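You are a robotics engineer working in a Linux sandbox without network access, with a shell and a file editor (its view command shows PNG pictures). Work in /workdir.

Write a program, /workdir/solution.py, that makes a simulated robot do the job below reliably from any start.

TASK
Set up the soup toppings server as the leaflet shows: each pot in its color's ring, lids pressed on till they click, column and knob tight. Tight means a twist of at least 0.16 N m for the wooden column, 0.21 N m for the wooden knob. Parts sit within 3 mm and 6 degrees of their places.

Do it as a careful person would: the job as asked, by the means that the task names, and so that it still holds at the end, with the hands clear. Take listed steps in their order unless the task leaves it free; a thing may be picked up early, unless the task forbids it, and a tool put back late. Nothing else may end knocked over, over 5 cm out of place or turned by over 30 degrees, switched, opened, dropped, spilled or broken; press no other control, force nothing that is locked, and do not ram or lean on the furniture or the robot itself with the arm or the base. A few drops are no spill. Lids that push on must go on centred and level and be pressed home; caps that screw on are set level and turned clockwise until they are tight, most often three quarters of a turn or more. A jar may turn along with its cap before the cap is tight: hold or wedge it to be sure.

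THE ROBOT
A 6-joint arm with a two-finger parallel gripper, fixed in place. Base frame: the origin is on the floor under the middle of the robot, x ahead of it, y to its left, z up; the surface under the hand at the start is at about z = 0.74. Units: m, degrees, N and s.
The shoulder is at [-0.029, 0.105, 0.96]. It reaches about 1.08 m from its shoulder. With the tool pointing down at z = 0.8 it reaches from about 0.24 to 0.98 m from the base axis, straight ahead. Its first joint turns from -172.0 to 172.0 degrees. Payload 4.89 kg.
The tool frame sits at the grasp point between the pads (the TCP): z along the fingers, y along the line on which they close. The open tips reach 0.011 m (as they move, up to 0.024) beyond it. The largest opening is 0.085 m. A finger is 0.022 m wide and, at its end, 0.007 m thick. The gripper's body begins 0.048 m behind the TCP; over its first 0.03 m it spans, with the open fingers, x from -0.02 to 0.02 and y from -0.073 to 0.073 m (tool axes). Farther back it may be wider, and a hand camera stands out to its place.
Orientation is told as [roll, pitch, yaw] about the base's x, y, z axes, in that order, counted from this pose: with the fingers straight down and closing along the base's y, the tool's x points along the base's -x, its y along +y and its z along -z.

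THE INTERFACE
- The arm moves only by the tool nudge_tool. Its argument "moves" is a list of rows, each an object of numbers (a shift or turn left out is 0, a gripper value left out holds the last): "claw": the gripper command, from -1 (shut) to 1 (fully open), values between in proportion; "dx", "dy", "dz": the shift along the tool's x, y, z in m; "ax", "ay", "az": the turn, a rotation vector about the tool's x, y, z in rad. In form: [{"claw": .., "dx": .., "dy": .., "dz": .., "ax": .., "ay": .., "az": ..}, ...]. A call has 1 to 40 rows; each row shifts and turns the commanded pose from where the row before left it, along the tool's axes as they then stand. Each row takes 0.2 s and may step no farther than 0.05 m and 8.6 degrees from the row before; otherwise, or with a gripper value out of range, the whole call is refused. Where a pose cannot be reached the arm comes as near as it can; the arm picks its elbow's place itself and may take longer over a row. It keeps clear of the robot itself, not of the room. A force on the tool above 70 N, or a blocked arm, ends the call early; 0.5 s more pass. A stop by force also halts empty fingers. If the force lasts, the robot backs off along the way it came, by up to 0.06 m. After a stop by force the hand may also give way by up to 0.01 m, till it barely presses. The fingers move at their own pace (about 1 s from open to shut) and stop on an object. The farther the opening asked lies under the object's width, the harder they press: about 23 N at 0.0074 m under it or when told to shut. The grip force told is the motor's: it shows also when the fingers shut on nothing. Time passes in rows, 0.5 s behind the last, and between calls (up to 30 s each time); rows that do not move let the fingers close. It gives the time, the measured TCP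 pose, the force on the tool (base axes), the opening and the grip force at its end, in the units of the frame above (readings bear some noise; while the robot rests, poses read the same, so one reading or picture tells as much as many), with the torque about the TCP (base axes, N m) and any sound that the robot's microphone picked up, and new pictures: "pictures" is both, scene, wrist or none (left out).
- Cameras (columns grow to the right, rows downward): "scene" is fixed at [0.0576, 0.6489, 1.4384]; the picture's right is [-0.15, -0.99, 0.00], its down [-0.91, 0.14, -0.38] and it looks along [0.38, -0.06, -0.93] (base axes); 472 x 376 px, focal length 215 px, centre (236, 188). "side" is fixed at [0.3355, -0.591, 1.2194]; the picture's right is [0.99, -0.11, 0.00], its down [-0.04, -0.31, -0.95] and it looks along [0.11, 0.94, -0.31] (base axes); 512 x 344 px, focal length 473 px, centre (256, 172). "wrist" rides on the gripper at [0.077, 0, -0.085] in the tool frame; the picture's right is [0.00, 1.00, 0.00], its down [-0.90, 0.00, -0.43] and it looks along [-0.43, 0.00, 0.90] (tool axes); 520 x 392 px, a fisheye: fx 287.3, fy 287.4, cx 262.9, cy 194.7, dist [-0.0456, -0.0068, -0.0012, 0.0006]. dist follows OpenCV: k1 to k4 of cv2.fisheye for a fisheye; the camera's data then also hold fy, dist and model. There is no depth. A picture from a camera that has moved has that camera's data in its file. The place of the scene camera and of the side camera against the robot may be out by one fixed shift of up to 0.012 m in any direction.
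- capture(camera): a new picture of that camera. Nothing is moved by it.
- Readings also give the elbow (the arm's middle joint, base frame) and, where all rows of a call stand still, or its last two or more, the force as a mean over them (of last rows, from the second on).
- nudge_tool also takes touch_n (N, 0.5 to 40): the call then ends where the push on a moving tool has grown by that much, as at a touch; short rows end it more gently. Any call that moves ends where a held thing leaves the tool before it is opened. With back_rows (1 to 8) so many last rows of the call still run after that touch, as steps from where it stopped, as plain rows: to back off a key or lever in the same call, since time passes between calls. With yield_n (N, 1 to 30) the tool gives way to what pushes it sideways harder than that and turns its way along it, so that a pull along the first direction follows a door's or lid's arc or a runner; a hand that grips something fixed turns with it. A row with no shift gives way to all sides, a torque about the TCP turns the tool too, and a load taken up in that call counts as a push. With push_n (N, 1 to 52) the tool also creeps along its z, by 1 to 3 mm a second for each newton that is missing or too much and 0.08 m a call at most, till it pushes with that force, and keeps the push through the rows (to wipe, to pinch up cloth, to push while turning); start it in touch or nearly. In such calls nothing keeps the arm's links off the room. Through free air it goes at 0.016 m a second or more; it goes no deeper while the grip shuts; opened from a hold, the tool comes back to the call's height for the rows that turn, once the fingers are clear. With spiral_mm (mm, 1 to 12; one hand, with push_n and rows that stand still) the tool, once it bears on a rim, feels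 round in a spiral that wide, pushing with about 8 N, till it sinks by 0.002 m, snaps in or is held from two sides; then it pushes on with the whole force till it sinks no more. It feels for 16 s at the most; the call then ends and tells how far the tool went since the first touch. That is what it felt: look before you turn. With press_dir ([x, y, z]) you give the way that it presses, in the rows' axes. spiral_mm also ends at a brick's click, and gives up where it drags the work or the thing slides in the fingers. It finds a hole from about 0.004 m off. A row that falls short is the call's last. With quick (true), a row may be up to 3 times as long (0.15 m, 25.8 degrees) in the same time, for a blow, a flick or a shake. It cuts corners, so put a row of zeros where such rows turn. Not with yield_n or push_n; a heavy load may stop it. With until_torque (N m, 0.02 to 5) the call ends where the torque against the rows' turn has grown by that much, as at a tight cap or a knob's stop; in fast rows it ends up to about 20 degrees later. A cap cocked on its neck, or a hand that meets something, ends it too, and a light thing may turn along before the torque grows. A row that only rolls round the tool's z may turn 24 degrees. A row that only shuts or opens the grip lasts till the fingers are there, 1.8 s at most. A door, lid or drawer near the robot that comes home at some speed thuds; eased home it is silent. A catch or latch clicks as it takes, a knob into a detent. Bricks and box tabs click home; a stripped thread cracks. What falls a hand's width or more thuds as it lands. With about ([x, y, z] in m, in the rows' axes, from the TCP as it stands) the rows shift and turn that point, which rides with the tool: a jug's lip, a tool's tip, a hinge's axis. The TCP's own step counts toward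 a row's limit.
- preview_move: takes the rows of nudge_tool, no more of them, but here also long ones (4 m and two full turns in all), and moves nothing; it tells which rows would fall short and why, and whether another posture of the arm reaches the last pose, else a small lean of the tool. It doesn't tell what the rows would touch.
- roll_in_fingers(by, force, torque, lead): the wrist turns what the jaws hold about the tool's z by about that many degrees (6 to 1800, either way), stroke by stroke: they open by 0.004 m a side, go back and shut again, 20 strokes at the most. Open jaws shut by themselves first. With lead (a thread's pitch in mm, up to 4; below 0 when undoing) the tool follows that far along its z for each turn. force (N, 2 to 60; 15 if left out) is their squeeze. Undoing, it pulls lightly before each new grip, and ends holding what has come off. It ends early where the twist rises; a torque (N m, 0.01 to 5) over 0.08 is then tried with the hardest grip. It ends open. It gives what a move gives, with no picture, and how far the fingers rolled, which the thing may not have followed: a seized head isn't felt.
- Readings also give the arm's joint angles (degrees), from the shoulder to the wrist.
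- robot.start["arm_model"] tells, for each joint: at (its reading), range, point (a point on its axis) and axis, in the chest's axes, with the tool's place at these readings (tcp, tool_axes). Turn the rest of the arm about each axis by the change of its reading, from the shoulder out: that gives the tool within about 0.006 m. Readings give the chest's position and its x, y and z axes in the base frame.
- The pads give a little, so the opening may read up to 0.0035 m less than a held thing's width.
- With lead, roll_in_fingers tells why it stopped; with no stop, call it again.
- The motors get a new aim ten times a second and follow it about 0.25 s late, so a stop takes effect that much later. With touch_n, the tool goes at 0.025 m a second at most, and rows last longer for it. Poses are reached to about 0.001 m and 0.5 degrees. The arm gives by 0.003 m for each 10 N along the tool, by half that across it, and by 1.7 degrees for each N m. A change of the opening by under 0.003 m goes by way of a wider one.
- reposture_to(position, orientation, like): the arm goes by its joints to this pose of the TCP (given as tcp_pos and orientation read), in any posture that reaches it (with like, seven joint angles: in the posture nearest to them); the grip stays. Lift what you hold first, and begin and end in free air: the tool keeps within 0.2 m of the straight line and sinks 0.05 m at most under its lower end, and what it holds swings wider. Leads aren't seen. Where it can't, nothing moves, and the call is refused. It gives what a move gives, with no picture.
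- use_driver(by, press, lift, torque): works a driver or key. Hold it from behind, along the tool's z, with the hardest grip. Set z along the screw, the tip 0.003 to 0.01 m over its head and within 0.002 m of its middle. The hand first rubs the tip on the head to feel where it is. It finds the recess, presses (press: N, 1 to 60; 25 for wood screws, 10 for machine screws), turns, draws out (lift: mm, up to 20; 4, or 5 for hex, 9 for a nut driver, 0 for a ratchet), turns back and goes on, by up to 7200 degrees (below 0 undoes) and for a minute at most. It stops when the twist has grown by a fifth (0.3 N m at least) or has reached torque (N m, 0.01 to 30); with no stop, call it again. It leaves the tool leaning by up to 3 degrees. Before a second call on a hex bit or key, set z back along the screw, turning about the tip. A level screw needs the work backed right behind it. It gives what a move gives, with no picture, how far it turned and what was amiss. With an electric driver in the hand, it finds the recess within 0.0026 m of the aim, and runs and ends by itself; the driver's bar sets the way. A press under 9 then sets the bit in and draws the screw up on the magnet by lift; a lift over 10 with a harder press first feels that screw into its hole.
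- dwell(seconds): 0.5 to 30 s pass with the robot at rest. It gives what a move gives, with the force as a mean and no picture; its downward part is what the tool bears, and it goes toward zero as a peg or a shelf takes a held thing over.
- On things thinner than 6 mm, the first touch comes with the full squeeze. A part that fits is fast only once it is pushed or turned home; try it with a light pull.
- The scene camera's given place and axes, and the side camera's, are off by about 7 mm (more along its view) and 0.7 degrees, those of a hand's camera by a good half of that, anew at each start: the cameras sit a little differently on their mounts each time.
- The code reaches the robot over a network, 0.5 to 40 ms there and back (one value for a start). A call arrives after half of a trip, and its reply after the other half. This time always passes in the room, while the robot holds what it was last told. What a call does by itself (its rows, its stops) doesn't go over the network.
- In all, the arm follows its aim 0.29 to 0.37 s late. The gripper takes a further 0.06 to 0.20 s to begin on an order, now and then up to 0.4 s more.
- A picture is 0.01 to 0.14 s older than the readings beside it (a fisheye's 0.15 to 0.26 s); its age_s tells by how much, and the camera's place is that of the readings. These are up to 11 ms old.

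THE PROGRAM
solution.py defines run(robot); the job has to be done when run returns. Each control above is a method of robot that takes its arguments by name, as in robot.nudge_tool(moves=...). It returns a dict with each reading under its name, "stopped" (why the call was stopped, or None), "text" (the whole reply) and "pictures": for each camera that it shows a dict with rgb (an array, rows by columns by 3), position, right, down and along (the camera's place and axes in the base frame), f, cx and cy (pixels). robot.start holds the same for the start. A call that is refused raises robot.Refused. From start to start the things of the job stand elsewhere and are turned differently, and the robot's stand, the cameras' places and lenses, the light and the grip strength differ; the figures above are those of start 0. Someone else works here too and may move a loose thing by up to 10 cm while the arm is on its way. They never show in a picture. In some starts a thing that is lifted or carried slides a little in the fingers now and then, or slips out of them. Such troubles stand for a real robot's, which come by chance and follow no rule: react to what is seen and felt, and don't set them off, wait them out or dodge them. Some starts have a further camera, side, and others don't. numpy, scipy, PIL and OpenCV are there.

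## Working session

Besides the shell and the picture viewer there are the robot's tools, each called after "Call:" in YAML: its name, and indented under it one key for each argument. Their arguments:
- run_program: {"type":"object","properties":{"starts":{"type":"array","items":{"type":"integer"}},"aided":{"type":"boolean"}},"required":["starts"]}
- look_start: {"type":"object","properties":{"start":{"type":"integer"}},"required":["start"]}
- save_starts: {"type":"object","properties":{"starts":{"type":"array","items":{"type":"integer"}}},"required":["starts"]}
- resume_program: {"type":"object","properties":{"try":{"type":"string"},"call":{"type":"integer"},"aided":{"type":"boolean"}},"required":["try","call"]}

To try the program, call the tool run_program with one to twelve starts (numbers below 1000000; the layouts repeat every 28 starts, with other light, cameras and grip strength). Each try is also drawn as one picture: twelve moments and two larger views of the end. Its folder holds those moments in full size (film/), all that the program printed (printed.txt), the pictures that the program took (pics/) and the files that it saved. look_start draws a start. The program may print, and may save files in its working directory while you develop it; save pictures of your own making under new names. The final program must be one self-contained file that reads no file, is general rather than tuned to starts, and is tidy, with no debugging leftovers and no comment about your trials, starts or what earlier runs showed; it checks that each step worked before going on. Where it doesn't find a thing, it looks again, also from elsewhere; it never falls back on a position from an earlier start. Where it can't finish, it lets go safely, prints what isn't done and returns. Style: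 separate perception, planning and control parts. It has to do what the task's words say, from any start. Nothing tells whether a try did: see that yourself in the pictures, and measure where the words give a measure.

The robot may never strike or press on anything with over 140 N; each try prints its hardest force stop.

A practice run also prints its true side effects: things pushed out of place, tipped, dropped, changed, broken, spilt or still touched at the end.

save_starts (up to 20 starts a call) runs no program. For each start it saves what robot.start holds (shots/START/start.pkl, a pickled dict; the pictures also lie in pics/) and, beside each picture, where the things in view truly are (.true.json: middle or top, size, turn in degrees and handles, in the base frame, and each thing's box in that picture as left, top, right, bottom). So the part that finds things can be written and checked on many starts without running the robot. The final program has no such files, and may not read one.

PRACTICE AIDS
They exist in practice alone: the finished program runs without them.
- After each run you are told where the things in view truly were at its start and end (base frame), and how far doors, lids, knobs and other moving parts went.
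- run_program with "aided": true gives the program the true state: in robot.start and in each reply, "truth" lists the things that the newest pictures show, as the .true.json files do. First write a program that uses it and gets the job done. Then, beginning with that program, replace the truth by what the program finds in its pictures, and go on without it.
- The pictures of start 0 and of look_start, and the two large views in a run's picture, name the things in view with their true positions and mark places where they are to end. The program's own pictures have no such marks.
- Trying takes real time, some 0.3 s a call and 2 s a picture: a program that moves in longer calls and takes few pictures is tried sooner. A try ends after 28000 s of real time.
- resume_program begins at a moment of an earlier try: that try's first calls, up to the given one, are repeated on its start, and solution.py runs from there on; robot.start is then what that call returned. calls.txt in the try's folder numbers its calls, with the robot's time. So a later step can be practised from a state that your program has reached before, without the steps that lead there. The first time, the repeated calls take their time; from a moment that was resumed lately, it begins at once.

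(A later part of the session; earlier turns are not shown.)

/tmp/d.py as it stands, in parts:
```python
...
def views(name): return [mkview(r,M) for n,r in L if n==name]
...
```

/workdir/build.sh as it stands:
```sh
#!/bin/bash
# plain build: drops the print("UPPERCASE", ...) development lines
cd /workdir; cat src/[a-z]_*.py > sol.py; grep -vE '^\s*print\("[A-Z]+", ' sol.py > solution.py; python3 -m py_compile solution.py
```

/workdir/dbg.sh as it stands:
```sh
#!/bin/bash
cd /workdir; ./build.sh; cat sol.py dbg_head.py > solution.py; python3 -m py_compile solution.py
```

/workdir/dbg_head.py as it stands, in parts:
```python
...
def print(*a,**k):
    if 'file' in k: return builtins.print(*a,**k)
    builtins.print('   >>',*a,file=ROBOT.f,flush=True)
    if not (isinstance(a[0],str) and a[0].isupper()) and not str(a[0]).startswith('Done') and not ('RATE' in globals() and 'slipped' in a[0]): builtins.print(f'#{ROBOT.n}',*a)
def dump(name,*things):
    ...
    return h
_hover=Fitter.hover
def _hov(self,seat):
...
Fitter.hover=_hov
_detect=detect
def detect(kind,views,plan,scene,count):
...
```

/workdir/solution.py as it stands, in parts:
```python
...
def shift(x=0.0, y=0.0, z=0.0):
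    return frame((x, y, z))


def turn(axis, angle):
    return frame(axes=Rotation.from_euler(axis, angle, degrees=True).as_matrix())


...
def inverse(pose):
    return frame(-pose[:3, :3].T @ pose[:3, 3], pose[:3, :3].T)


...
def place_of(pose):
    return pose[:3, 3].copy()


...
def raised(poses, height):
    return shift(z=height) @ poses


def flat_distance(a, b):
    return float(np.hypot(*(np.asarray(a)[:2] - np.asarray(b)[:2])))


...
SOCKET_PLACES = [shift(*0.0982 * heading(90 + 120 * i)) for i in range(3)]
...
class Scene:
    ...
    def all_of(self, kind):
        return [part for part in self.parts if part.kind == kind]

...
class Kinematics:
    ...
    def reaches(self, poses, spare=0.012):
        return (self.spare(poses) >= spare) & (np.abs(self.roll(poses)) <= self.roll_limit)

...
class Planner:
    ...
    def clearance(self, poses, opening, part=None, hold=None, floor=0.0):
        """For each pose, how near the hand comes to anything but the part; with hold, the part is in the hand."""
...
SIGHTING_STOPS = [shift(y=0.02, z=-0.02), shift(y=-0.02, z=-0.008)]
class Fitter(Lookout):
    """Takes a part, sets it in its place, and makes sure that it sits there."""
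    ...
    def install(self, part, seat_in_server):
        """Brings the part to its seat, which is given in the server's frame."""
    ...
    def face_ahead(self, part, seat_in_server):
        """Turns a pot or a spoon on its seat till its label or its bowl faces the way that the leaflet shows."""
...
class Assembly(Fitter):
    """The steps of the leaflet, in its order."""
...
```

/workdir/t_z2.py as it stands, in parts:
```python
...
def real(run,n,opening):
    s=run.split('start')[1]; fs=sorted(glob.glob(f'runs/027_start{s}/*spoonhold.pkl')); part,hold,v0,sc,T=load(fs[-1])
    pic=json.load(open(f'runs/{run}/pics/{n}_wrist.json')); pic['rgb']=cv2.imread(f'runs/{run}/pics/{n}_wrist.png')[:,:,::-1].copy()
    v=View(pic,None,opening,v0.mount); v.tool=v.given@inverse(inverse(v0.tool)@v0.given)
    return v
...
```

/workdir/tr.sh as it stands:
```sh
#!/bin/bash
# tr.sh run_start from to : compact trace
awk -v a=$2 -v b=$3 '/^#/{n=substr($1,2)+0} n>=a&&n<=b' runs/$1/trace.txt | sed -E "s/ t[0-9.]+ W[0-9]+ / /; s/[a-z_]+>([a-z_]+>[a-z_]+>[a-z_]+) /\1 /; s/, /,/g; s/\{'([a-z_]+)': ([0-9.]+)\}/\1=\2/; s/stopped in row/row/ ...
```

View /workdir/v/v1.png

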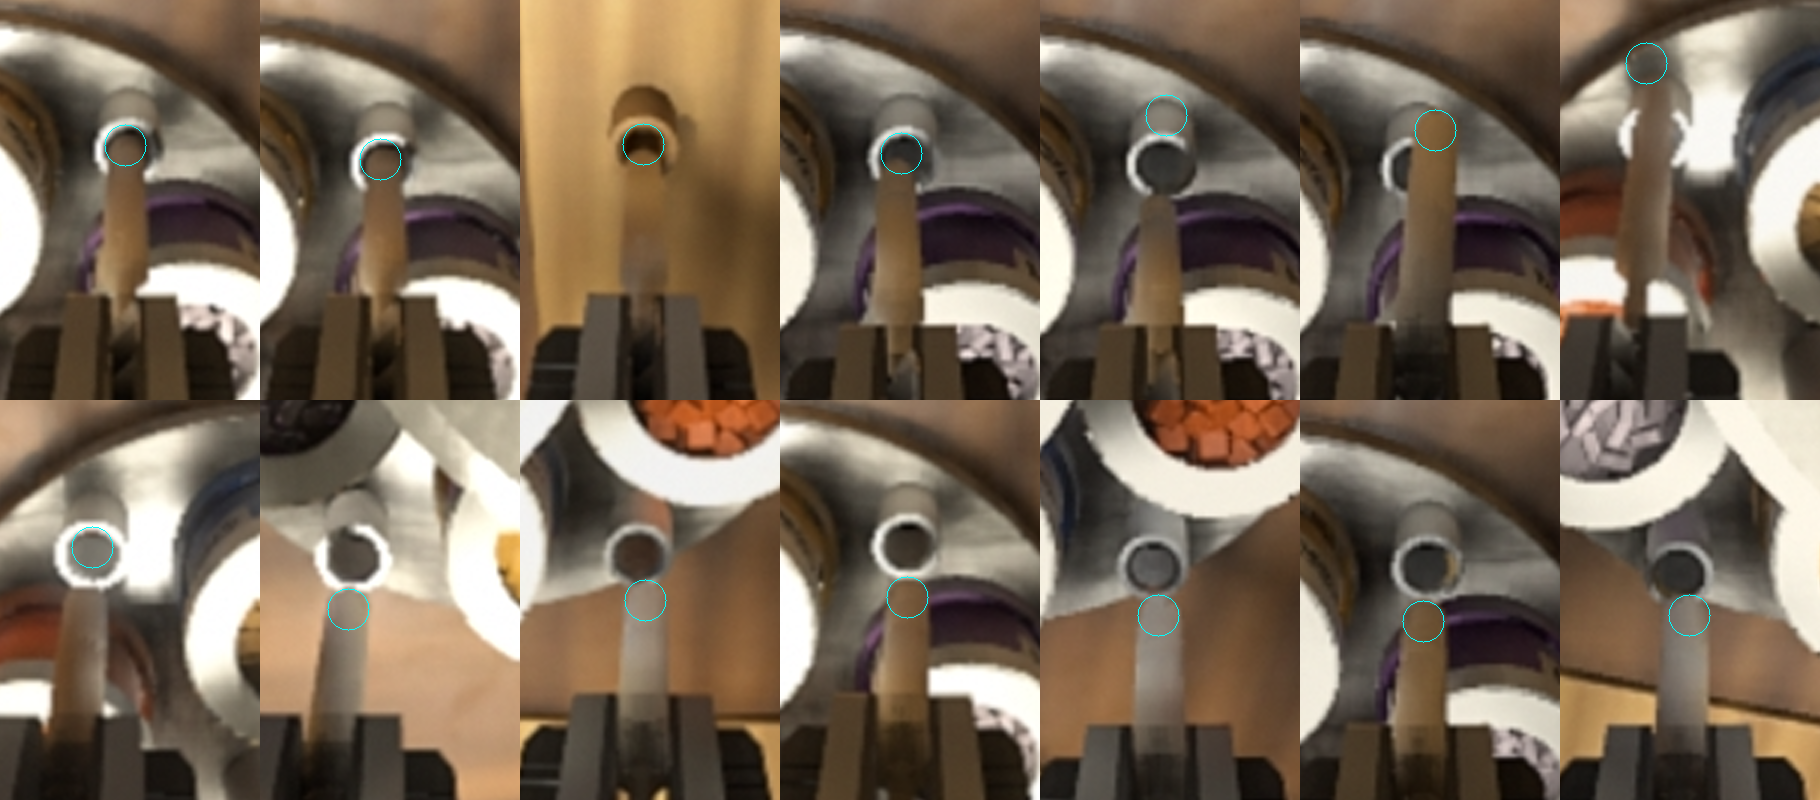

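```bash
cd /workdir; python3 - <<'E'
s=open('dbg_head.py').read()
i=s.index('_hover=Fitter.hover'); j=s.index('_detect=detect')
s=s[:i]+'''TRUE=[None]
_msh=measure_spoon_hold
def measure_spoon_hold(hold,views):
    dump('spoonhold',hold,views,TRUE[0]); h,s=_msh(hold,views[-3:])
    print('SPOONHOLD',views[-1].opening,np.round((place_of(h)-place_of(hold))*1000,1))
    if TRUE[0] is not None:
        e=views[-1].tool[:3,:3]@(place_of(h)-place_of(TRUE[0])); print('SPOONERR',np.round(e*1000,1))
        if np.hypot(*e[:2])>0.010: print('Rescued',np.round(e*1000,1)); return TRUE[0],None
    return h,s
'''+s[j:]
open('dbg_head.py','w').write(s)
E
cat > spoonvar.py <<'E'

RNG=np.random.default_rng(int(time.time()*1000)%100000)
TEST=[]
SIGHTING_STOPS[:0]=[shift(x=0.015,y=-0.01,z=-0.04),shift(x=-0.01,y=0.01,z=-0.03)]
_grasp=Fitter.grasp
def _g(self,part,tool,opening,width):
    TRUE[0]=None
    if not (TEST and part.kind=='spoon' and width>0.008 and not part.lying): return _grasp(self,part,tool,opening,width)
    TEST.pop()
    while True:
        s=RNG.choice([0,RNG.uniform(.003,.012),RNG.uniform(.02,.042)],p=(.15,.35,.5)); p=RNG.choice([0,RNG.uniform(-14,14)],p=(.35,.65))
        tip=shift(z=0.018); t=raised(tool,s)@tip@turn('y',p)@inverse(tip)
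        if self.planner.clearance([t,t@shift(z=-0.03),t@shift(z=-0.07),raised(t,0.04)],opening,part).min()>0.003 and self.arm.kinematics.reaches(t): break
    ok=_grasp(self,part,t,opening,width if s<0.015 else 0.005)
    h=inverse(self.arm.pose)@part.pose; h[1,3]=0; TRUE[0]=h; self.fake=inverse(tool)@part.pose
    print('FAKE',f'slide {s*1000:.0f} pivot {p:.0f}',ok,self.arm.opening); self.n0=ROBOT.n; self.what=f's{s*1000:.0f}p{p:.0f}'
    return ok
Fitter.grasp=_g
_nt=Fitter.note_taken
def _n(self,part,grip):
    _nt(self,part,grip)
    if TRUE[0] is not None: self.hold=self.fake
Fitter.note_taken=_n
_ss=Assembly.set_spoons
def _s(self):
    _ss(self); out=[]
    try:
      for _ in range(ROUNDS):
        for socket in SOCKET_PLACES:
            spoon=min(self.scene.all_of('spoon'),key=lambda p:flat_distance(p.middle,place_of(self.scene.server@socket)))
            TEST.append(1); self.install(spoon,socket); out.append(f'{self.what}:{ROBOT.n-self.n0}'); self.face_ahead(spoon,socket)
    finally: print('Tests',*out)
Assembly.set_spoons=_s
E
./dbg.sh; echo "ROUNDS=3" >> solution.py; cat spoonvar.py >> solution.py; python3 -m py_compile solution.py
```

```text
(no output)
```

Call:
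run_program:
  starts: [0,6,11,52]
  aided: true

```text
start 0: the program ran to its end; ended at 1845 s after 1218 calls; force stops 0; side effects: none; picture: runs/028_start0/film.png
truly, at the start (base frame, m): marble server middle [0.419, 0.557, 0.765], turned 41.0 degrees; cheese pot middle [0.172, 0.669, 0.772], turned 142.0 degrees; chives pot middle [0.105, 0.827, 0.77], turned 116.0 degrees; bacon pot middle [0.272, 0.447, 0.764], turned 160.0 degrees; croutons pot middle [0.012, 0.594, 0.764], turned 95.0 degrees; carrot pot middle [0.237, 0.988, 0.764], turned 36.0 degrees; onion pot middle [0.079, 0.538, 0.764], turned -89.0 degrees; topping spoon middle [0.219, 0.863, 0.806], turned -45.0 degrees; topping spoon middle [0.279, 0.803, 0.806], turned -45.0 degrees; topping spoon middle [0.339, 0.743, 0.806], turned -45.0 degrees; cracker dish middle [0.652, 0.441, 0.759], turned 150.0 degrees; pot lid middle [0.378, 0.265, 0.746], turned 154.0 degrees; pot lid middle [0.352, 0.376, 0.746], turned -63.0 degrees; pot lid middle [0.561, 0.219, 0.754], turned -119.0 degrees; pot lid middle [0.522, 0.356, 0.754], turned 50.0 degrees; pot lid middle [0.792, 0.363, 0.751], turned 43.0 degrees
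truly, at the end (base frame, m): marble server middle [0.419, 0.557, 0.765], turned 41.0 degrees; cheese pot middle [0.475, 0.604, 0.786], turned 39.0 degrees; chives pot middle [0.405, 0.628, 0.786], turned 40.0 degrees; bacon pot middle [0.351, 0.581, 0.786], turned 41.0 degrees; croutons pot middle [0.364, 0.509, 0.786], turned 42.0 degrees; carrot pot middle [0.434, 0.485, 0.786], turned 43.0 degrees; onion pot middle [0.489, 0.532, 0.786], turned 41.0 degrees; topping spoon middle [0.515, 0.575, 0.82], turned 41.0 degrees; topping spoon middle [0.355, 0.63, 0.82], turned 42.0 degrees; topping spoon middle [0.387, 0.464, 0.82], turned 41.0 degrees; cracker dish middle [0.419, 0.557, 0.878], turned 165.0 degrees; pot lid middle [0.351, 0.581, 0.808], turned -176.0 degrees; pot lid middle [0.364, 0.509, 0.808], turned -62.0 degrees; pot lid middle [0.405, 0.628, 0.808], turned -79.0 degrees; pot lid middle [0.475, 0.604, 0.808], turned 71.0 degrees; pot lid middle [0.434, 0.485, 0.808], turned 32.0 degrees
#423 The column took a twist of 0.26 N m.
#569 The knob took a twist of 0.29 N m.
#1193 Rescued [27.5 22.1 26.2]
#1217 Tests s24p-6:54 s8p-11:46 s10p-1:48 s8p0:40 s25p-4:49 s5p13:39 s6p9:48 s33p0:52 s42p-6:35
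calls 1218 pics 208 cpu 85 wall 1016 mem 437

start 6: the program ran to its end; ended at 1799 s after 1115 calls; force stops 0; side effects: none; picture: runs/028_start6/film.png
truly, at the start (base frame, m): marble server middle [0.466, 0.591, 0.765], turned -129.0 degrees; cheese pot middle [0.233, 0.649, 0.772], turned -62.0 degrees; chives pot middle [0.215, 0.516, 0.764], turned -96.0 degrees; bacon pot middle [0.097, 0.736, 0.772], turned -81.0 degrees; croutons pot middle [0.338, 0.734, 0.772], turned 82.0 degrees; carrot pot middle [0.375, 0.907, 0.764], turned 15.0 degrees; onion pot middle [0.163, 0.989, 0.764], turned 134.0 degrees; topping spoon middle [0.254, 0.898, 0.806], turned -45.0 degrees; topping spoon middle [0.314, 0.838, 0.806], turned -45.0 degrees; topping spoon middle [0.375, 0.778, 0.806], turned -45.0 degrees; cracker dish middle [0.635, 0.486, 0.759], turned -139.0 degrees; pot lid middle [0.406, 0.373, 0.746], turned -62.0 degrees; pot lid middle [0.68, 0.124, 0.746], turned 145.0 degrees; pot lid middle [0.622, 0.266, 0.754], turned -64.0 degrees; pot lid middle [0.468, 0.265, 0.746], turned -35.0 degrees; pot lid middle [0.301, 0.405, 0.746], turned 114.0 degrees
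truly, at the end (base frame, m): marble server middle [0.466, 0.591, 0.765], turned -129.0 degrees; cheese pot middle [0.419, 0.535, 0.786], turned -128.0 degrees; chives pot middle [0.492, 0.524, 0.786], turned -127.0 degrees; bacon pot middle [0.538, 0.58, 0.786], turned -130.0 degrees; croutons pot middle [0.511, 0.648, 0.786], turned -126.0 degrees; carrot pot middle [0.44, 0.66, 0.786], turned -129.0 degrees; onion pot middle [0.394, 0.604, 0.786], turned -129.0 degrees; topping spoon middle [0.378, 0.777, 0.806], turned -46.0 degrees; topping spoon middle [0.482, 0.687, 0.82], turned -130.0 degrees; topping spoon middle [0.542, 0.529, 0.82], turned -130.0 degrees; cracker dish middle [0.467, 0.591, 0.878], turned -131.0 degrees; pot lid middle [0.538, 0.58, 0.808], turned -62.0 degrees; pot lid middle [0.44, 0.66, 0.808], turned -164.0 degrees; pot lid middle [0.394, 0.604, 0.808], turned -34.0 degrees; pot lid middle [0.492, 0.524, 0.808], turned 26.0 degrees; pot lid middle [0.419, 0.535, 0.808], turned 124.0 degrees
#45 The red pot slipped out of the fingers; looking for it.
#118 The green pot slipped out of the fingers; looking for it.
#461 The column took a twist of 0.26 N m.
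#572 The knob took a twist of 0.36 N m.
#1027 The spoon does not go in; taking it anew.
#1059 Tests s0p0:35 s31p0:38 s10p0:40 s4p1:40 s9p0:44
#1059 Stopped: the spoon does not go into a holder. Not done: the spoons in their sockets.
calls 1115 pics 212 cpu 94 wall 971 mem 440

start 11: the program ran to its end; ended at 1546 s after 858 calls; force stops 0; side effects: none; picture: runs/028_start11/film.png
truly, at the start (base frame, m): marble server middle [0.519, 0.505, 0.765], turned -46.0 degrees; cheese pot middle [0.174, 0.502, 0.764], turned 139.0 degrees; chives pot middle [0.083, 0.763, 0.764], turned -87.0 degrees; bacon pot middle [0.359, 0.372, 0.764], turned 174.0 degrees; croutons pot middle [0.365, 0.59, 0.772], turned 96.0 degrees; carrot pot middle [0.324, 0.955, 0.764], turned 17.0 degrees; onion pot middle [0.215, 0.666, 0.772], turned -63.0 degrees; topping spoon middle [0.325, 0.827, 0.806], turned -45.0 degrees; topping spoon middle [0.385, 0.767, 0.806], turned -45.0 degrees; topping spoon middle [0.445, 0.707, 0.806], turned -45.0 degrees; cracker dish middle [0.747, 0.432, 0.759], turned 63.0 degrees; pot lid middle [0.677, 0.334, 0.754], turned 60.0 degrees; pot lid middle [0.466, 0.267, 0.746], turned -98.0 degrees; pot lid middle [0.672, 0.011, 0.746], turned 10.0 degrees; pot lid middle [0.916, 0.291, 0.751], turned -138.0 degrees; pot lid middle [0.814, 0.2, 0.754], turned -165.0 degrees
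truly, at the end (base frame, m): marble server middle [0.519, 0.505, 0.765], turned -46.0 degrees; cheese pot middle [0.57, 0.454, 0.786], turned -46.0 degrees; chives pot middle [0.59, 0.524, 0.786], turned -50.0 degrees; bacon pot middle [0.54, 0.576, 0.786], turned -46.0 degrees; croutons pot middle [0.468, 0.557, 0.786], turned -47.0 degrees; carrot pot middle [0.448, 0.488, 0.786], turned -46.0 degrees; onion pot middle [0.5, 0.435, 0.786], turned -45.0 degrees; topping spoon middle [0.425, 0.533, 0.82], turned -45.0 degrees; topping spoon middle [0.543, 0.41, 0.82], turned -45.0 degrees; topping spoon middle [0.591, 0.573, 0.82], turned -46.0 degrees; cracker dish middle [0.518, 0.505, 0.878], turned 73.0 degrees; pot lid middle [0.54, 0.576, 0.808], turned 83.0 degrees; pot lid middle [0.59, 0.524, 0.808], turned -84.0 degrees; pot lid middle [0.5, 0.435, 0.808], turned 64.0 degrees; pot lid middle [0.468, 0.557, 0.808], turned -108.0 degrees; pot lid middle [0.448, 0.488, 0.808], turned -151.0 degrees
#108 The purple pot is not where it was; looking for it.
#481 The column took a twist of 0.28 N m.
#612 The knob took a twist of 0.34 N m.
#856 Tests
#856 Stopped: the spoon is not to be seen. Not done: the spoons in their sockets.
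calls 858 pics 195 cpu 123 wall 809 mem 687

start 52: the program ran to its end; ended at 862 s after 398 calls; force stops 0; side effects: none; picture: runs/028_start52/film.png
truly, at the start (base frame, m): marble server middle [0.516, 0.417, 0.765], turned -45.0 degrees; cheese pot middle [0.296, 0.605, 0.772], turned 77.0 degrees; chives pot middle [0.446, 0.718, 0.768], turned 1.0 degrees; bacon pot middle [0.138, 0.529, 0.764], turned -22.0 degrees; croutons pot middle [0.242, 0.708, 0.772], turned 156.0 degrees; carrot pot middle [0.124, 0.738, 0.764], turned 67.0 degrees; onion pot middle [0.288, 0.499, 0.772], turned 25.0 degrees; topping spoon middle [0.325, 0.757, 0.806], turned -45.0 degrees; topping spoon middle [0.385, 0.697, 0.806], turned -45.0 degrees; topping spoon middle [0.445, 0.636, 0.806], turned -45.0 degrees; cracker dish middle [0.688, -0.026, 0.751], turned -47.0 degrees; pot lid middle [0.296, 0.352, 0.746], turned 146.0 degrees; pot lid middle [0.639, 0.068, 0.75], turned -105.0 degrees; pot lid middle [0.443, 0.217, 0.746], turned -136.0 degrees; pot lid middle [0.714, 0.132, 0.754], turned 68.0 degrees; pot lid middle [0.841, 0.36, 0.746], turned -32.0 degrees
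truly, at the end (base frame, m): marble server middle [0.516, 0.417, 0.765], turned -45.0 degrees; cheese pot middle [0.568, 0.365, 0.786], turned -46.0 degrees; chives pot middle [0.454, 0.717, 0.765], turned -26.0 degrees; bacon pot middle [0.535, 0.487, 0.786], turned -49.0 degrees; croutons pot middle [0.242, 0.708, 0.772], turned 156.0 degrees; carrot pot middle [0.445, 0.398, 0.786], turned -46.0 degrees; onion pot middle [0.497, 0.346, 0.786], turned -47.0 degrees; topping spoon middle [0.325, 0.757, 0.806], turned -45.0 degrees; topping spoon middle [0.385, 0.696, 0.806], turned -45.0 degrees; topping spoon middle [0.445, 0.636, 0.806], turned -45.0 degrees; cracker dish middle [0.688, -0.026, 0.751], turned -47.0 degrees; pot lid middle [0.296, 0.352, 0.746], turned 146.0 degrees; pot lid middle [0.639, 0.068, 0.75], turned -105.0 degrees; pot lid middle [0.443, 0.217, 0.746], turned -136.0 degrees; pot lid middle [0.714, 0.132, 0.754], turned 68.0 degrees; pot lid middle [0.841, 0.36, 0.746], turned -32.0 degrees
#172 The green pot slipped out of the fingers; looking for it.
#396 Stopped: the green pot cannot be gripped where it is. Not done: the pots in their rings, the lids on the pots, the column, the dish, the knob, the spoons in their sockets.
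calls 398 pics 128 cpu 85 wall 444 mem 518
```

```bash
cd /workdir; for s in 0 6 11; do echo == $s; grep -E "FAKE|FOOT|SPOONERR|SPOONHOLD|BOWL|Rescued" runs/028_start$s/trace.txt | grep -v INBOWL | sed 's/ *>> //' | tr '\n' '|' | sed 's/FAKE/\nFAKE/g'; echo; done
```

```text
== 0
FOOT 2.5 [-0.   0.5 -0. ]|SPOONHOLD 0.0089 [0. 0. 0.]|BOWL -50 0.52 [0.6 0.  0. ]|BOWL -2 0.4 [0.3 1.2 0. ]|FOOT 2.0 [-1.4  0.9  0.2]|SPOONHOLD 0.0088 [-1.7  0.9  0.2]|BOWL 2 0.51 [-0.6 -0.3  0. ]|FOOT 1.94 [-0.7  0.  -0.1]|SPOONHOLD 0.0088 [0. 0. 0.]|BOWL 4 0.37 [-1.8 -0.6  0. ]|BOWL 2 0.58 [-1.5 -0.3  0. ]|BOWL -2 0.42 [-0.3  0.9  0. ]|
FAKE slide 24 pivot -6 True 0.0041|FOOT 1.7 [ 9.4  0.6 -7. ]|SPOONHOLD 0.0034 [ 9.6 -0.  15.3]|SPOONERR [ 4.8 -5.5  6. ]|BOWL 28 0.51 [ 0.  -0.3  0. ]|BOWL -2 0.44 [-0.3  0.6  0. ]|BOWL 2 0.51 [0. 0. 0.]|
FAKE slide 8 pivot -11 True 0.0087|FOOT 1.78 [15.5 -0.  -4.7]|SPOONHOLD 0.0087 [ 4.2 -0.4 -0.8]|SPOONERR [6.6 5.2 7.2]|BOWL -2 0.51 [-1.2  0.3  0. ]|BOWL 2 0.38 [-1.5 -0.6  0. ]|BOWL 0 0.54 [-1.5 -0.3  0. ]|
FAKE slide 10 pivot -1 True 0.0089|FOOT 1.88 [4.  0.  0.4]|SPOONHOLD 0.0089 [0. 0. 0.]|SPOONERR [ 1.   0.9 10.1]|BOWL 4 0.38 [-1.2  0.   0. ]|BOWL 2 0.54 [-1.5 -0.3  0. ]|BOWL 0 0.44 [-0.9  0.3  0. ]|
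FAKE slide 8 pivot 0 True 0.0086|FOOT 1.93 [ 8.3  0.5 -6.4]|SPOONHOLD 0.0086 [0. 0. 0.]|SPOONERR [-0.1  0.   8.8]|BOWL 0 0.46 [-0.3  0.9  0. ]|BOWL 0 0.45 [-1.2  0.3  0. ]|
FAKE slide 25 pivot -4 True 0.0048|FOOT 1.78 [ 8.1  1.8 -1.7]|SPOONHOLD 0.0048 [ 2.5  1.3 17.9]|SPOONERR [2.8 4.2 7. ]|BOWL 0 0.44 [0.3 0.  0. ]|BOWL 4 0.41 [-1.2 -0.3  0. ]|
FAKE slide 5 pivot 13 True 0.0088|FOOT 1.73 [-11.1   0.   -1.2]|SPOONHOLD 0.0088 [-11.2  -0.   -1.2]|SPOONERR [-2.4 -2.   4.2]|BOWL 0 0.41 [-1.5 -0.6  0. ]|BOWL 0 0.4 [-0.3  0.9  0. ]|
FAKE slide 6 pivot 9 True 0.0089|FOOT 2.27 [-4.8  0.5  2.6]|SPOONHOLD 0.0089 [-4.8  0.5  2.7]|SPOONERR [-2.2  3.3  4.5]|BOWL 4 0.36 [-1.2 -0.6  0. ]|BOWL 0 0.46 [-1.5 -0.6  0. ]|BOWL 0 0.49 [0. 0. 0.]|
FAKE slide 33 pivot 0 True 0.0047|FOOT 1.68 [ 7.2  2.4 -1.4]|SPOONHOLD 0.0047 [ 2.4  1.9 17.9]|SPOONERR [-0.4  2.2 13.8]|BOWL 2 0.52 [0. 0. 0.]|BOWL 0 0.44 [-2.1 -0.9  0. ]|
FAKE slide 42 pivot -6 True 0.0048|FOOT 1.39 [-23.1  -1.2  -7.5]|SPOONHOLD 0.0048 [-25.7  -1.2  10.4]|SPOONERR [27.5 22.1 26.2]|Rescued [27.5 22.1 26.2]|BOWL 0 0.4 [-1.2  0.6  0. ]|
== 6
FOOT 1.86 [-0.  -0.5 -0. ]|SPOONHOLD 0.0088 [0. 0. 0.]|BOWL 62 0.53 [ 0.3 -1.2  0. ]|BOWL 0 0.54 [ 0.  -0.3  0. ]|FOOT 2.08 [-0.   0.4 -0. ]|SPOONHOLD 0.0089 [0. 0. 0.]|BOWL 2 0.49 [1.5 0.3 0. ]|FOOT 1.71 [-0.  -0.4 -0. ]|SPOONHOLD 0.0089 [0. 0. 0.]|BOWL 2 0.45 [0.3 0.9 0. ]|BOWL 0 0.57 [ 0.  -0.3  0. ]|
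FAKE slide 0 pivot 0 True 0.009|FOOT 2.31 [-1.6  0.   0.9]|SPOONHOLD 0.009 [-1.7 -0.   1. ]|SPOONERR [-2.   1.6 -0.4]|BOWL 0 0.57 [ 0.9 -0.3  0. ]|BOWL 0 0.48 [ 0.3 -1.5  0. ]|
FAKE slide 31 pivot 0 True 0.005|FOOT 1.61 [ 2.4 -1.2  0.3]|SPOONHOLD 0.005 [-2.5 -1.2 17.9]|SPOONERR [ 0.7 -1.  12.8]|BOWL 0 0.54 [0.3 0.  0. ]|BOWL 0 0.54 [0. 0. 0.]|
FAKE slide 10 pivot 0 True 0.0087|FOOT 1.82 [ 5.   1.4 -1. ]|SPOONHOLD 0.0087 [ 0.   1.1 -0. ]|SPOONERR [-1.   0.6  9.8]|BOWL 20 0.51 [ 0.  -0.9  0. ]|BOWL -2 0.46 [ 0.  -0.3  0. ]|BOWL 0 0.57 [ 0.3 -0.6  0. ]|
FAKE slide 4 pivot 1 True 0.0092|FOOT 2.28 [ 1.5 -0.5 -1. ]|SPOONHOLD 0.0092 [0. 0. 0.]|SPOONERR [ 0.4 -0.4  2.8]|BOWL 0 0.55 [0.3 0.  0. ]|BOWL 0 0.53 [0. 0. 0.]|
FAKE slide 9 pivot 0 True 0.0087|FOOT 1.73 [ 2.2 -0.   0.3]|SPOONHOLD 0.0087 [0. 0. 0.]|SPOONERR [-0.4 -0.5  9. ]|BOWL 0 0.51 [-0.3 -1.8  0. ]|BOWL 2 0.51 [0. 0. 0.]|
FAKE slide 41 pivot -12 True 0.0051|FOOT 1.77 [27.1  0.6 -5.5]|SPOONHOLD 0.0051 [12.3  0.2 17. ]|SPOONERR [ 5.2  6.8 21.6]|FOOT 1.79 [12.1  0.6 -3.9]|SPOONHOLD 0.0051 [0. 0. 0.]|SPOONERR [ 0.2  0.9 22.8]|FOOT 2.12 [11.6  0.6 -3.7]|SPOONHOLD 0.0051 [0. 0. 0.]|SPOONERR [-0.9  0.2 22.8]|FOOT 2.14 [11.2  0.6 -3.5]|SPOONHOLD 0.0051 [0. 0. 0.]|SPOONERR [-1.   0.4 22.8]|
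== 11
FOOT 2.48 [-1.1  0.  -0. ]|SPOONHOLD 0.0089 [-1.2 -0.  -0. ]|BOWL -50 0.58 [ 0.  -0.6  0. ]|BOWL 0 0.45 [ 0.6 -0.6  0. ]|FOOT 2.1 [ 0.4 -0.5  0. ]|SPOONHOLD 0.0088 [0. 0. 0.]|BOWL 2 0.48 [0. 0. 0.]|FOOT 1.98 [-1.1  0.   0.1]|SPOONHOLD 0.0087 [-1.1 -0.   0.1]|BOWL 2 0.41 [0.6 0.6 0. ]|
```

```bash
cd /workdir; cat pr.sh; grep -nE ">>" runs/028_start52/trace.txt | sed -n '/slipped/,$p' | grep -v "PERCH " | cut -c1-170 | head -60
```

```text
#!/bin/bash
# pr.sh run_start from to [width] : printed lines with call numbers
awk '/^#/{n=substr($1,2)+0} />>/&&n>='$2'&&n<='$3'{print n, $0}' runs/$1/trace.txt | sed 's/np.float[0-9]*//g; s/array//g; s/, dtype=float32//g; s/   >> //; s/  */ /g' | grep -v " LYING\| SERVER\| HOLDS" | cut -c1-${4:-170}
217:   >> The green pot slipped out of the fingers; looking for it.
232:   >> LYING [(array([0.461, 0.754], dtype=float32), np.float64(0.47))]
233:   >> WHERE green pot ['[0.468 0.772 0.766] t89 m0.54']
240:   >> EXAMINE green pot [0.4622 0.749  0.7652] [-0.1 -0.1  0.3]  t91 m0.43
241:   >> GRIP green pot seat None
242:   >> GRIP green pot seat None
243:   >> GRIP green pot stand None
244:   >> GRIP green pot stand None
245:   >> GRIP green pot lay None
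246:   >> GRIP green pot lay None
259:   >> LYING [(array([0.469, 0.773], dtype=float32), np.float64(0.45)), (array([0.246, 1.052], dtype=float32), np.float64(0.35)), (array([0.211, 1.031], dtype=float32)
260:   >> WHERE green pot ['[0.468 0.772 0.765] t89 m0.56']
267:   >> EXAMINE green pot [0.4623 0.7489 0.7652] [0.1 1.  0.5]  t91 m0.58
268:   >> GRIP green pot seat None
269:   >> GRIP green pot seat None
270:   >> GRIP green pot stand None
271:   >> GRIP green pot stand None
272:   >> GRIP green pot lay None
273:   >> GRIP green pot lay None
293:   >> LYING [(array([0.454, 0.715], dtype=float32), np.float64(0.46))]
294:   >> WHERE green pot ['[0.457 0.714 0.765] t90 m0.53']
302:   >> EXAMINE green pot [0.4519 0.6914 0.7652] [-0.1  0.1  0.6]  t91 m0.37
303:   >> GRIP green pot seat None
304:   >> GRIP green pot seat None
305:   >> GRIP green pot stand None
306:   >> GRIP green pot stand None
307:   >> GRIP green pot lay None
308:   >> GRIP green pot lay None
328:   >> LYING [(array([0.464, 0.775], dtype=float32), np.float64(0.45)), (array([0.251, 1.054], dtype=float32), np.float64(0.36)), (array([0.214, 1.037], dtype=float32)
329:   >> WHERE green pot ['[0.467 0.773 0.765] t89 m0.56']
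336:   >> EXAMINE green pot [0.4619 0.7497 0.7652] [10.8 46.3  0. ]  t89 m0.59
337:   >> GRIP green pot seat None
338:   >> GRIP green pot seat None
339:   >> GRIP green pot stand None
340:   >> GRIP green pot stand None
341:   >> GRIP green pot lay None
342:   >> GRIP green pot lay None
362:   >> LYING [(array([0.454, 0.769], dtype=float32), np.float64(0.5)), (array([0.229, 1.044], dtype=float32), np.float64(0.31))]
363:   >> WHERE green pot ['[0.449 0.769 0.766] t88 m0.56']
370:   >> EXAMINE green pot [0.4439 0.7458 0.7652] [-0.1  0.2  0. ]  t89 m0.42
371:   >> GRIP green pot seat None
372:   >> GRIP green pot seat None
373:   >> GRIP green pot stand None
374:   >> GRIP green pot stand None
375:   >> GRIP green pot lay None
376:   >> GRIP green pot lay None
396:   >> LYING [(array([0.469, 0.749], dtype=float32), np.float64(0.49)), (array([0.215, 1.011], dtype=float32), np.float64(0.34))]
397:   >> WHERE green pot ['[0.466 0.749 0.765] t90 m0.51']
404:   >> EXAMINE green pot [0.4593 0.7257 0.7652] [-0.4  0.2  0.3]  t91 m0.42
405:   >> GRIP green pot seat None
406:   >> GRIP green pot seat None
407:   >> GRIP green pot stand None
408:   >> GRIP green pot stand None
409:   >> GRIP green pot lay None
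410:   >> GRIP green pot lay None
430:   >> LYING [(array([0.473, 0.763], dtype=float32), np.float64(0.57)), (array([0.251, 1.048], dtype=float32), np.float64(0.51))]
431:   >> WHERE green pot ['[0.478 0.762 0.765] t90 m0.51']
438:   >> EXAMINE green pot [0.4717 0.7388 0.7652] [-0.4  0.1  0.6]  t91 m0.40
439:   >> GRIP green pot seat None
440:   >> GRIP green pot seat None
```

```bash
cd /workdir; ./tr.sh 028_start52 160 245 190 | grep -v "look_at\|GRIP\|LYING"; ls runs/028_start52/pics | grep png | tr '\n' ' ' | sed 's/_wrist.png//g'
```

```text
 >> LABEL yellow pot -1.8 15.0 3 [ 0.7 -0.4 -0. ]
#161 look_from>travel [0.4222,0.6532,0.9013] [0.0,-0.2,159.7] F[0.9,-0.2,-0.9] T[0.01,0.01,0.01] w0.0643 
#162 inspect>look_from>view [0.4225,0.6529,0.9014] [0.0,-0.2,159.6] F[0.04,-0.19,-0.11] T[0.0,-0.01,-0.01] w0.0643 PIC 
#163 look_from>travel [0.4477,0.7159,0.9012] [0.0,-0.2,160.1] F[-0.4,-0.5,1.0] T[-0.04,0.03,0.0] w0.0643 
#164 look_from>travel [0.446,0.7182,0.8599] [0.2,0.3,160.1] F[0.8,-0.4,-0.3] T[0.03,-0.01,-0.01] w0.0643 
#165 inspect>look_from>view [0.4461,0.7182,0.8601] [0.2,0.3,160.1] F[-0.13,-0.01,-0.06] T[0.01,0.01,-0.01] w0.0643 PIC 
 >> EXAMINE green pot [0.4464 0.7178 0.7431] [-3.8 -3.3 1.9] t11 m0.64
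#166 grasp>travel [0.4587,0.7311,0.8618] [8.4,-6.8,173.2] F[0.2,0.0,0.2] T[0.0,-0.01,0.03] w0.0643 
#167 _g>grasp touch_n=3 [0.4499,0.7228,0.7977] [8.8,-7.1,173.5] F[0.8,0.0,-0.6] T[0.01,0.02,-0.02] w0.0643 
#168 grasp>settle touch_n=4 [0.4484,0.7199,0.7928] [8.5,-6.9,173.2] F[0.0,-0.1,0.4] T[-0.01,0.01,0.01] w0.0643 
#169 grasp>settle>slide touch_n=4 [0.449,0.7206,0.7915] [8.5,-6.9,173.2] F[-0.6,0.2,0.7] T[-0.04,-0.02,-0.01] w0.0643 
#170 _g>grasp>set_opening [0.4491,0.7208,0.7924] [8.5,-6.9,173.2] F[-0.06,0.12,0.16] T[0.0,0.0,-0.01] w0.0495 
#171 pick_up>take [0.4498,0.7215,0.8266] [8.5,-6.9,173.2] F[0.0,0.2,-1.5] T[-0.02,-0.02,-0.01] w0.0495 
#172 look_from>travel [0.5553,0.6804,0.9057] [6.3,-2.5,157.1] F[0.5,-0.9,0.0] T[0.09,0.14,-0.04] w0.0 row 8: the held thing left the tool 
 >> The green pot slipped out of the fingers; looking for it.
#173 install>find_dropped>set_opening [0.5518,0.6825,0.9057] [6.3,-2.6,157.4] F[0.06,0.07,-0.04] T[0.0,0.02,0.02] w0.0571 
#174 find_dropped>withdraw [0.5569,0.6885,0.977] [6.3,-2.5,157.4] F[-0.1,0.3,0.5] T[-0.01,-0.01,0.0] w0.0571 
#175 look_from>travel [0.5009,0.7224,0.9786] [0.1,-4.9,-63.5] F[0.6,1.1,-0.1] T[0.01,0.05,0.0] w0.0852 
#177 look_from>travel [0.4686,0.6911,0.9778] [-0.1,-7.8,-3.8] F[0.0,-0.3,0.0] T[0.01,0.01,0.0] w0.0852 
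#179 look_from>travel [0.5006,0.6628,1.0207] [0.2,0.0,56.5] F[-0.7,-0.3,0.5] T[0.02,0.01,0.01] w0.0852 
#181 look_from>travel [0.4829,0.6348,0.9729] [-0.1,-12.0,56.4] F[0.5,0.0,0.5] T[-0.01,0.02,0.01] w0.0852 
#183 look_from>travel [0.5377,0.6414,0.9782] [-0.1,-7.9,116.5] F[1.3,-0.8,0.5] T[-0.03,0.0,0.0] w0.0852 
#185 look_from>travel [0.5558,0.6863,0.9786] [0.1,-5.2,176.5] F[0.3,-0.2,-0.2] T[-0.02,-0.01,0.0] w0.0852 
 >> WHERE green pot ['[0.468 0.772 0.766] t89 m0.54']
#187 look_from>travel [0.4642,0.7541,0.8625] [0.1,0.2,-102.9] F[0.0,-0.2,0.0] T[0.0,-0.02,-0.01] w0.0852 
#189 look_from>travel [0.4706,0.7669,0.8634] [-0.1,-15.1,117.0] F[0.3,-0.1,-0.6] T[-0.01,-0.05,-0.01] w0.0852 
#191 look_from>travel [0.4624,0.7681,0.8639] [-0.2,-14.8,37.1] F[-0.3,0.3,0.2] T[0.01,0.01,0.03] w0.0852 
 >> EXAMINE green pot [0.4622 0.749 0.7652] [-0.1 -0.1 0.3] t91 m0.43
#193 look_from>travel [0.4771,0.7557,0.982] [0.0,10.0,-57.9] F[0.2,-0.4,0.0] T[0.01,0.03,0.0] w0.0852 
#195 look_from>travel [0.4192,0.7702,0.9781] [0.1,-7.9,2.2] F[-0.7,0.1,-0.2] T[0.01,-0.03,0.01] w0.0852 
#197 look_from>travel [0.4515,0.7444,1.0206] [0.2,-0.1,62.1] F[0.6,-0.5,0.3] T[0.02,0.03,0.03] w0.0852 
#199 look_from>travel [0.4373,0.7144,0.9729] [-0.2,-12.1,62.3] F[-0.5,0.2,-1.0] T[0.01,-0.04,-0.04] w0.0852 
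#201 look_from>travel [0.495,0.7301,0.9778] [0.0,-7.9,122.2] F[-0.2,0.1,-0.2] T[0.02,0.0,-0.03] w0.0852 
#203 look_from>travel [0.4482,0.7719,0.9823] [0.0,10.0,-177.9] F[0.5,-0.9,-0.5] T[0.0,0.0,-0.03] w0.0852 
 >> WHERE green pot ['[0.468 0.772 0.765] t89 m0.56']
#205 look_from>travel [0.4627,0.7522,0.8605] [-0.1,0.0,-103.0] F[0.3,0.4,0.7] T[0.01,0.02,-0.01] w0.0852 
#207 look_from>travel [0.47,0.7672,0.8634] [0.2,-15.0,117.2] F[0.4,-0.8,0.6] T[0.0,0.0,-0.01] w0.0852 
#209 look_from>travel [0.4635,0.7688,0.8639] [-0.4,-14.9,37.2] F[0.5,0.2,0.5] T[-0.01,-0.05,0.02] w0.0852 
 >> EXAMINE green pot [0.4623 0.7489 0.7652] [0.1 1. 0.5] t91 m0.58
#211 drag>travel [0.4681,0.7723,0.8852] [0.0,-0.1,59.8] F[0.0,0.3,-0.4] T[0.02,-0.02,-0.02] w0.0 
#212 pick_up>drag touch_n=3 [0.4665,0.7732,0.824] [0.0,-0.1,60.3] F[-0.3,-0.1,0.5] T[-0.01,0.0,0.02] w0.0 
#213 pick_up>drag>slide touch_n=2 [0.4668,0.7735,0.813] [0.0,-0.1,60.3] F[-0.3,0.3,1.1] T[-0.02,0.03,0.0] w0.0 row 9: touch 
#214 install>pick_up>drag {'push_n': 4,'press_dir': [0.0017453283658983088,-1.0842021724855044e-19,0.9999984769132877]} [0.4667,0.7739,0.813] [0.0,-0.1,60.3] F[-0.11,-0.95,3.52] T[-0.01,-0.0
#215 pick_up>drag>slide {'touch_n': 10,'push_n': 4,'press_dir': [0.0017453283658983088,-1.0842021724855044e-19,0.9999984769132877]} [0.4562,0.7152,0.8133] [0.1,-0.3,60.3] F[-0.8,2.8,4.1] T[0
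#216 pick_up>drag>slide [0.4569,0.7142,0.8151] [0.0,-0.1,60.3] F[0.3,0.2,-0.1] T[-0.02,-0.01,0.02] w0.0 
#217 drag>withdraw [0.4549,0.7149,0.8838] [0.0,-0.1,60.3] F[-0.4,0.4,-0.6] T[-0.01,-0.03,-0.01] w0.0 
#218 look_from>travel [0.4387,0.7465,0.9806] [0.0,-4.7,-59.2] F[0.3,-0.8,-0.4] T[-0.02,0.01,0.0] w0.0851 
#220 look_from>travel [0.4073,0.7129,0.9781] [-0.1,-8.0,0.9] F[0.5,0.8,-0.5] T[0.0,0.01,-0.01] w0.0851 
#222 look_from>travel [0.4431,0.6865,1.0205] [-0.1,0.0,61.2] F[0.7,0.3,-0.3] T[0.06,0.0,-0.01] w0.0851 
#224 look_from>travel [0.4256,0.6588,0.9746] [0.1,-12.0,61.1] F[0.0,0.3,-0.2] T[0.01,-0.03,0.0] w0.0851 
#226 look_from>travel [0.4821,0.67,0.9769] [-0.2,-7.8,120.6] F[-0.4,0.7,-1.0] T[-0.03,0.0,0.01] w0.0851 
#228 look_from>travel [0.4964,0.7137,0.9798] [-0.1,-5.1,-179.0] F[-0.1,-0.5,0.3] T[-0.01,0.01,0.03] w0.0851 
 >> WHERE green pot ['[0.457 0.714 0.765] t90 m0.53']
#230 look_from>travel [0.4582,0.7206,0.8632] [-0.3,-15.1,-103.2] F[0.1,0.3,0.8] T[0.02,0.02,-0.02] w0.0851 
#232 look_from>travel [0.4612,0.7103,0.8634] [-0.3,-14.9,131.8] F[0.5,-0.7,0.5] T[0.0,-0.02,-0.01] w0.0851 
#234 look_from>travel [0.4519,0.7111,0.8838] [-0.1,-14.9,36.8] F[-0.9,-0.1,-0.2] T[0.05,0.02,-0.01] w0.0851 
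#235 look_from>travel [0.4523,0.7108,0.8612] [-0.1,-14.9,36.8] F[-0.6,-0.9,0.4] T[0.01,-0.01,0.01] w0.0851 
 >> EXAMINE green pot [0.4519 0.6914 0.7652] [-0.1 0.1 0.6] t91 m0.37
#237 drag>travel [0.4573,0.7144,0.888] [0.2,-0.2,60.0] F[0.5,0.0,0.0] T[0.0,0.02,0.03] w0.0 
#238 pick_up>drag touch_n=3 [0.4589,0.7143,0.8245] [-0.3,-0.1,60.0] F[-0.4,0.0,-0.5] T[-0.01,-0.02,-0.02] w0.0 
#239 pick_up>drag>slide touch_n=2 [0.4579,0.7146,0.8132] [-0.3,-0.1,60.0] F[-0.2,-0.2,0.2] T[0.01,-0.02,0.02] w0.0 row 8: touch 
#240 install>pick_up>drag {'push_n': 4,'press_dir': [0.0017453283658983092,0.005235955856592642,0.9999847691815927]} [0.4578,0.7148,0.8132] [-0.3,-0.1,60.0] F[0.19,-0.64,3.69] T[0.0,-0.01,0.
#241 pick_up>drag>slide {'touch_n': 10,'push_n': 4,'press_dir': [0.0017453283658983092,0.005235955856592642,0.9999847691815927]} [0.4681,0.7746,0.813] [-0.3,-0.1,60.0] F[-0.7,-1.6,3.8] T[-0.
#242 pick_up>drag>slide [0.4677,0.7747,0.8154] [-0.3,-0.1,60.0] F[0.3,-0.5,-0.1] T[-0.01,0.0,0.02] w0.0 
#243 drag>withdraw [0.4677,0.776,0.8841] [-0.3,-0.1,60.0] F[0.5,0.5,0.6] T[0.01,-0.01,0.0] w0.0 
#244 look_from>travel [0.4788,0.7569,0.9841] [-0.3,10.1,-57.8] F[-0.3,0.1,-0.4] T[0.02,0.02,-0.01] w0.0854 
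000_scene.png 000_side.png 000 003 006 008 011 013 016 018 021 024 026 029 032 034 037 039 042 044 047 049 061 074 077 079 082 084 094 121 124 127 129 132 134 143 154 157 159 161 164 173 186 188 190 192 196 208 210 213 215 217 219 222 224 226 228 231 233 235 237 239 242 244 246 256 258 260 263 265 267 269 272 275 285 287 289 291 293 295 298 300 302 312 314 316 318 320 322 325 327 329 339 341 343 345 347 349 351 354 356 365 367 370 372 374 376 378 380 382 392 394 396 398 400 402 405 408 410 419 421 424 426 428 430 432 435 437 441 444 446 
```

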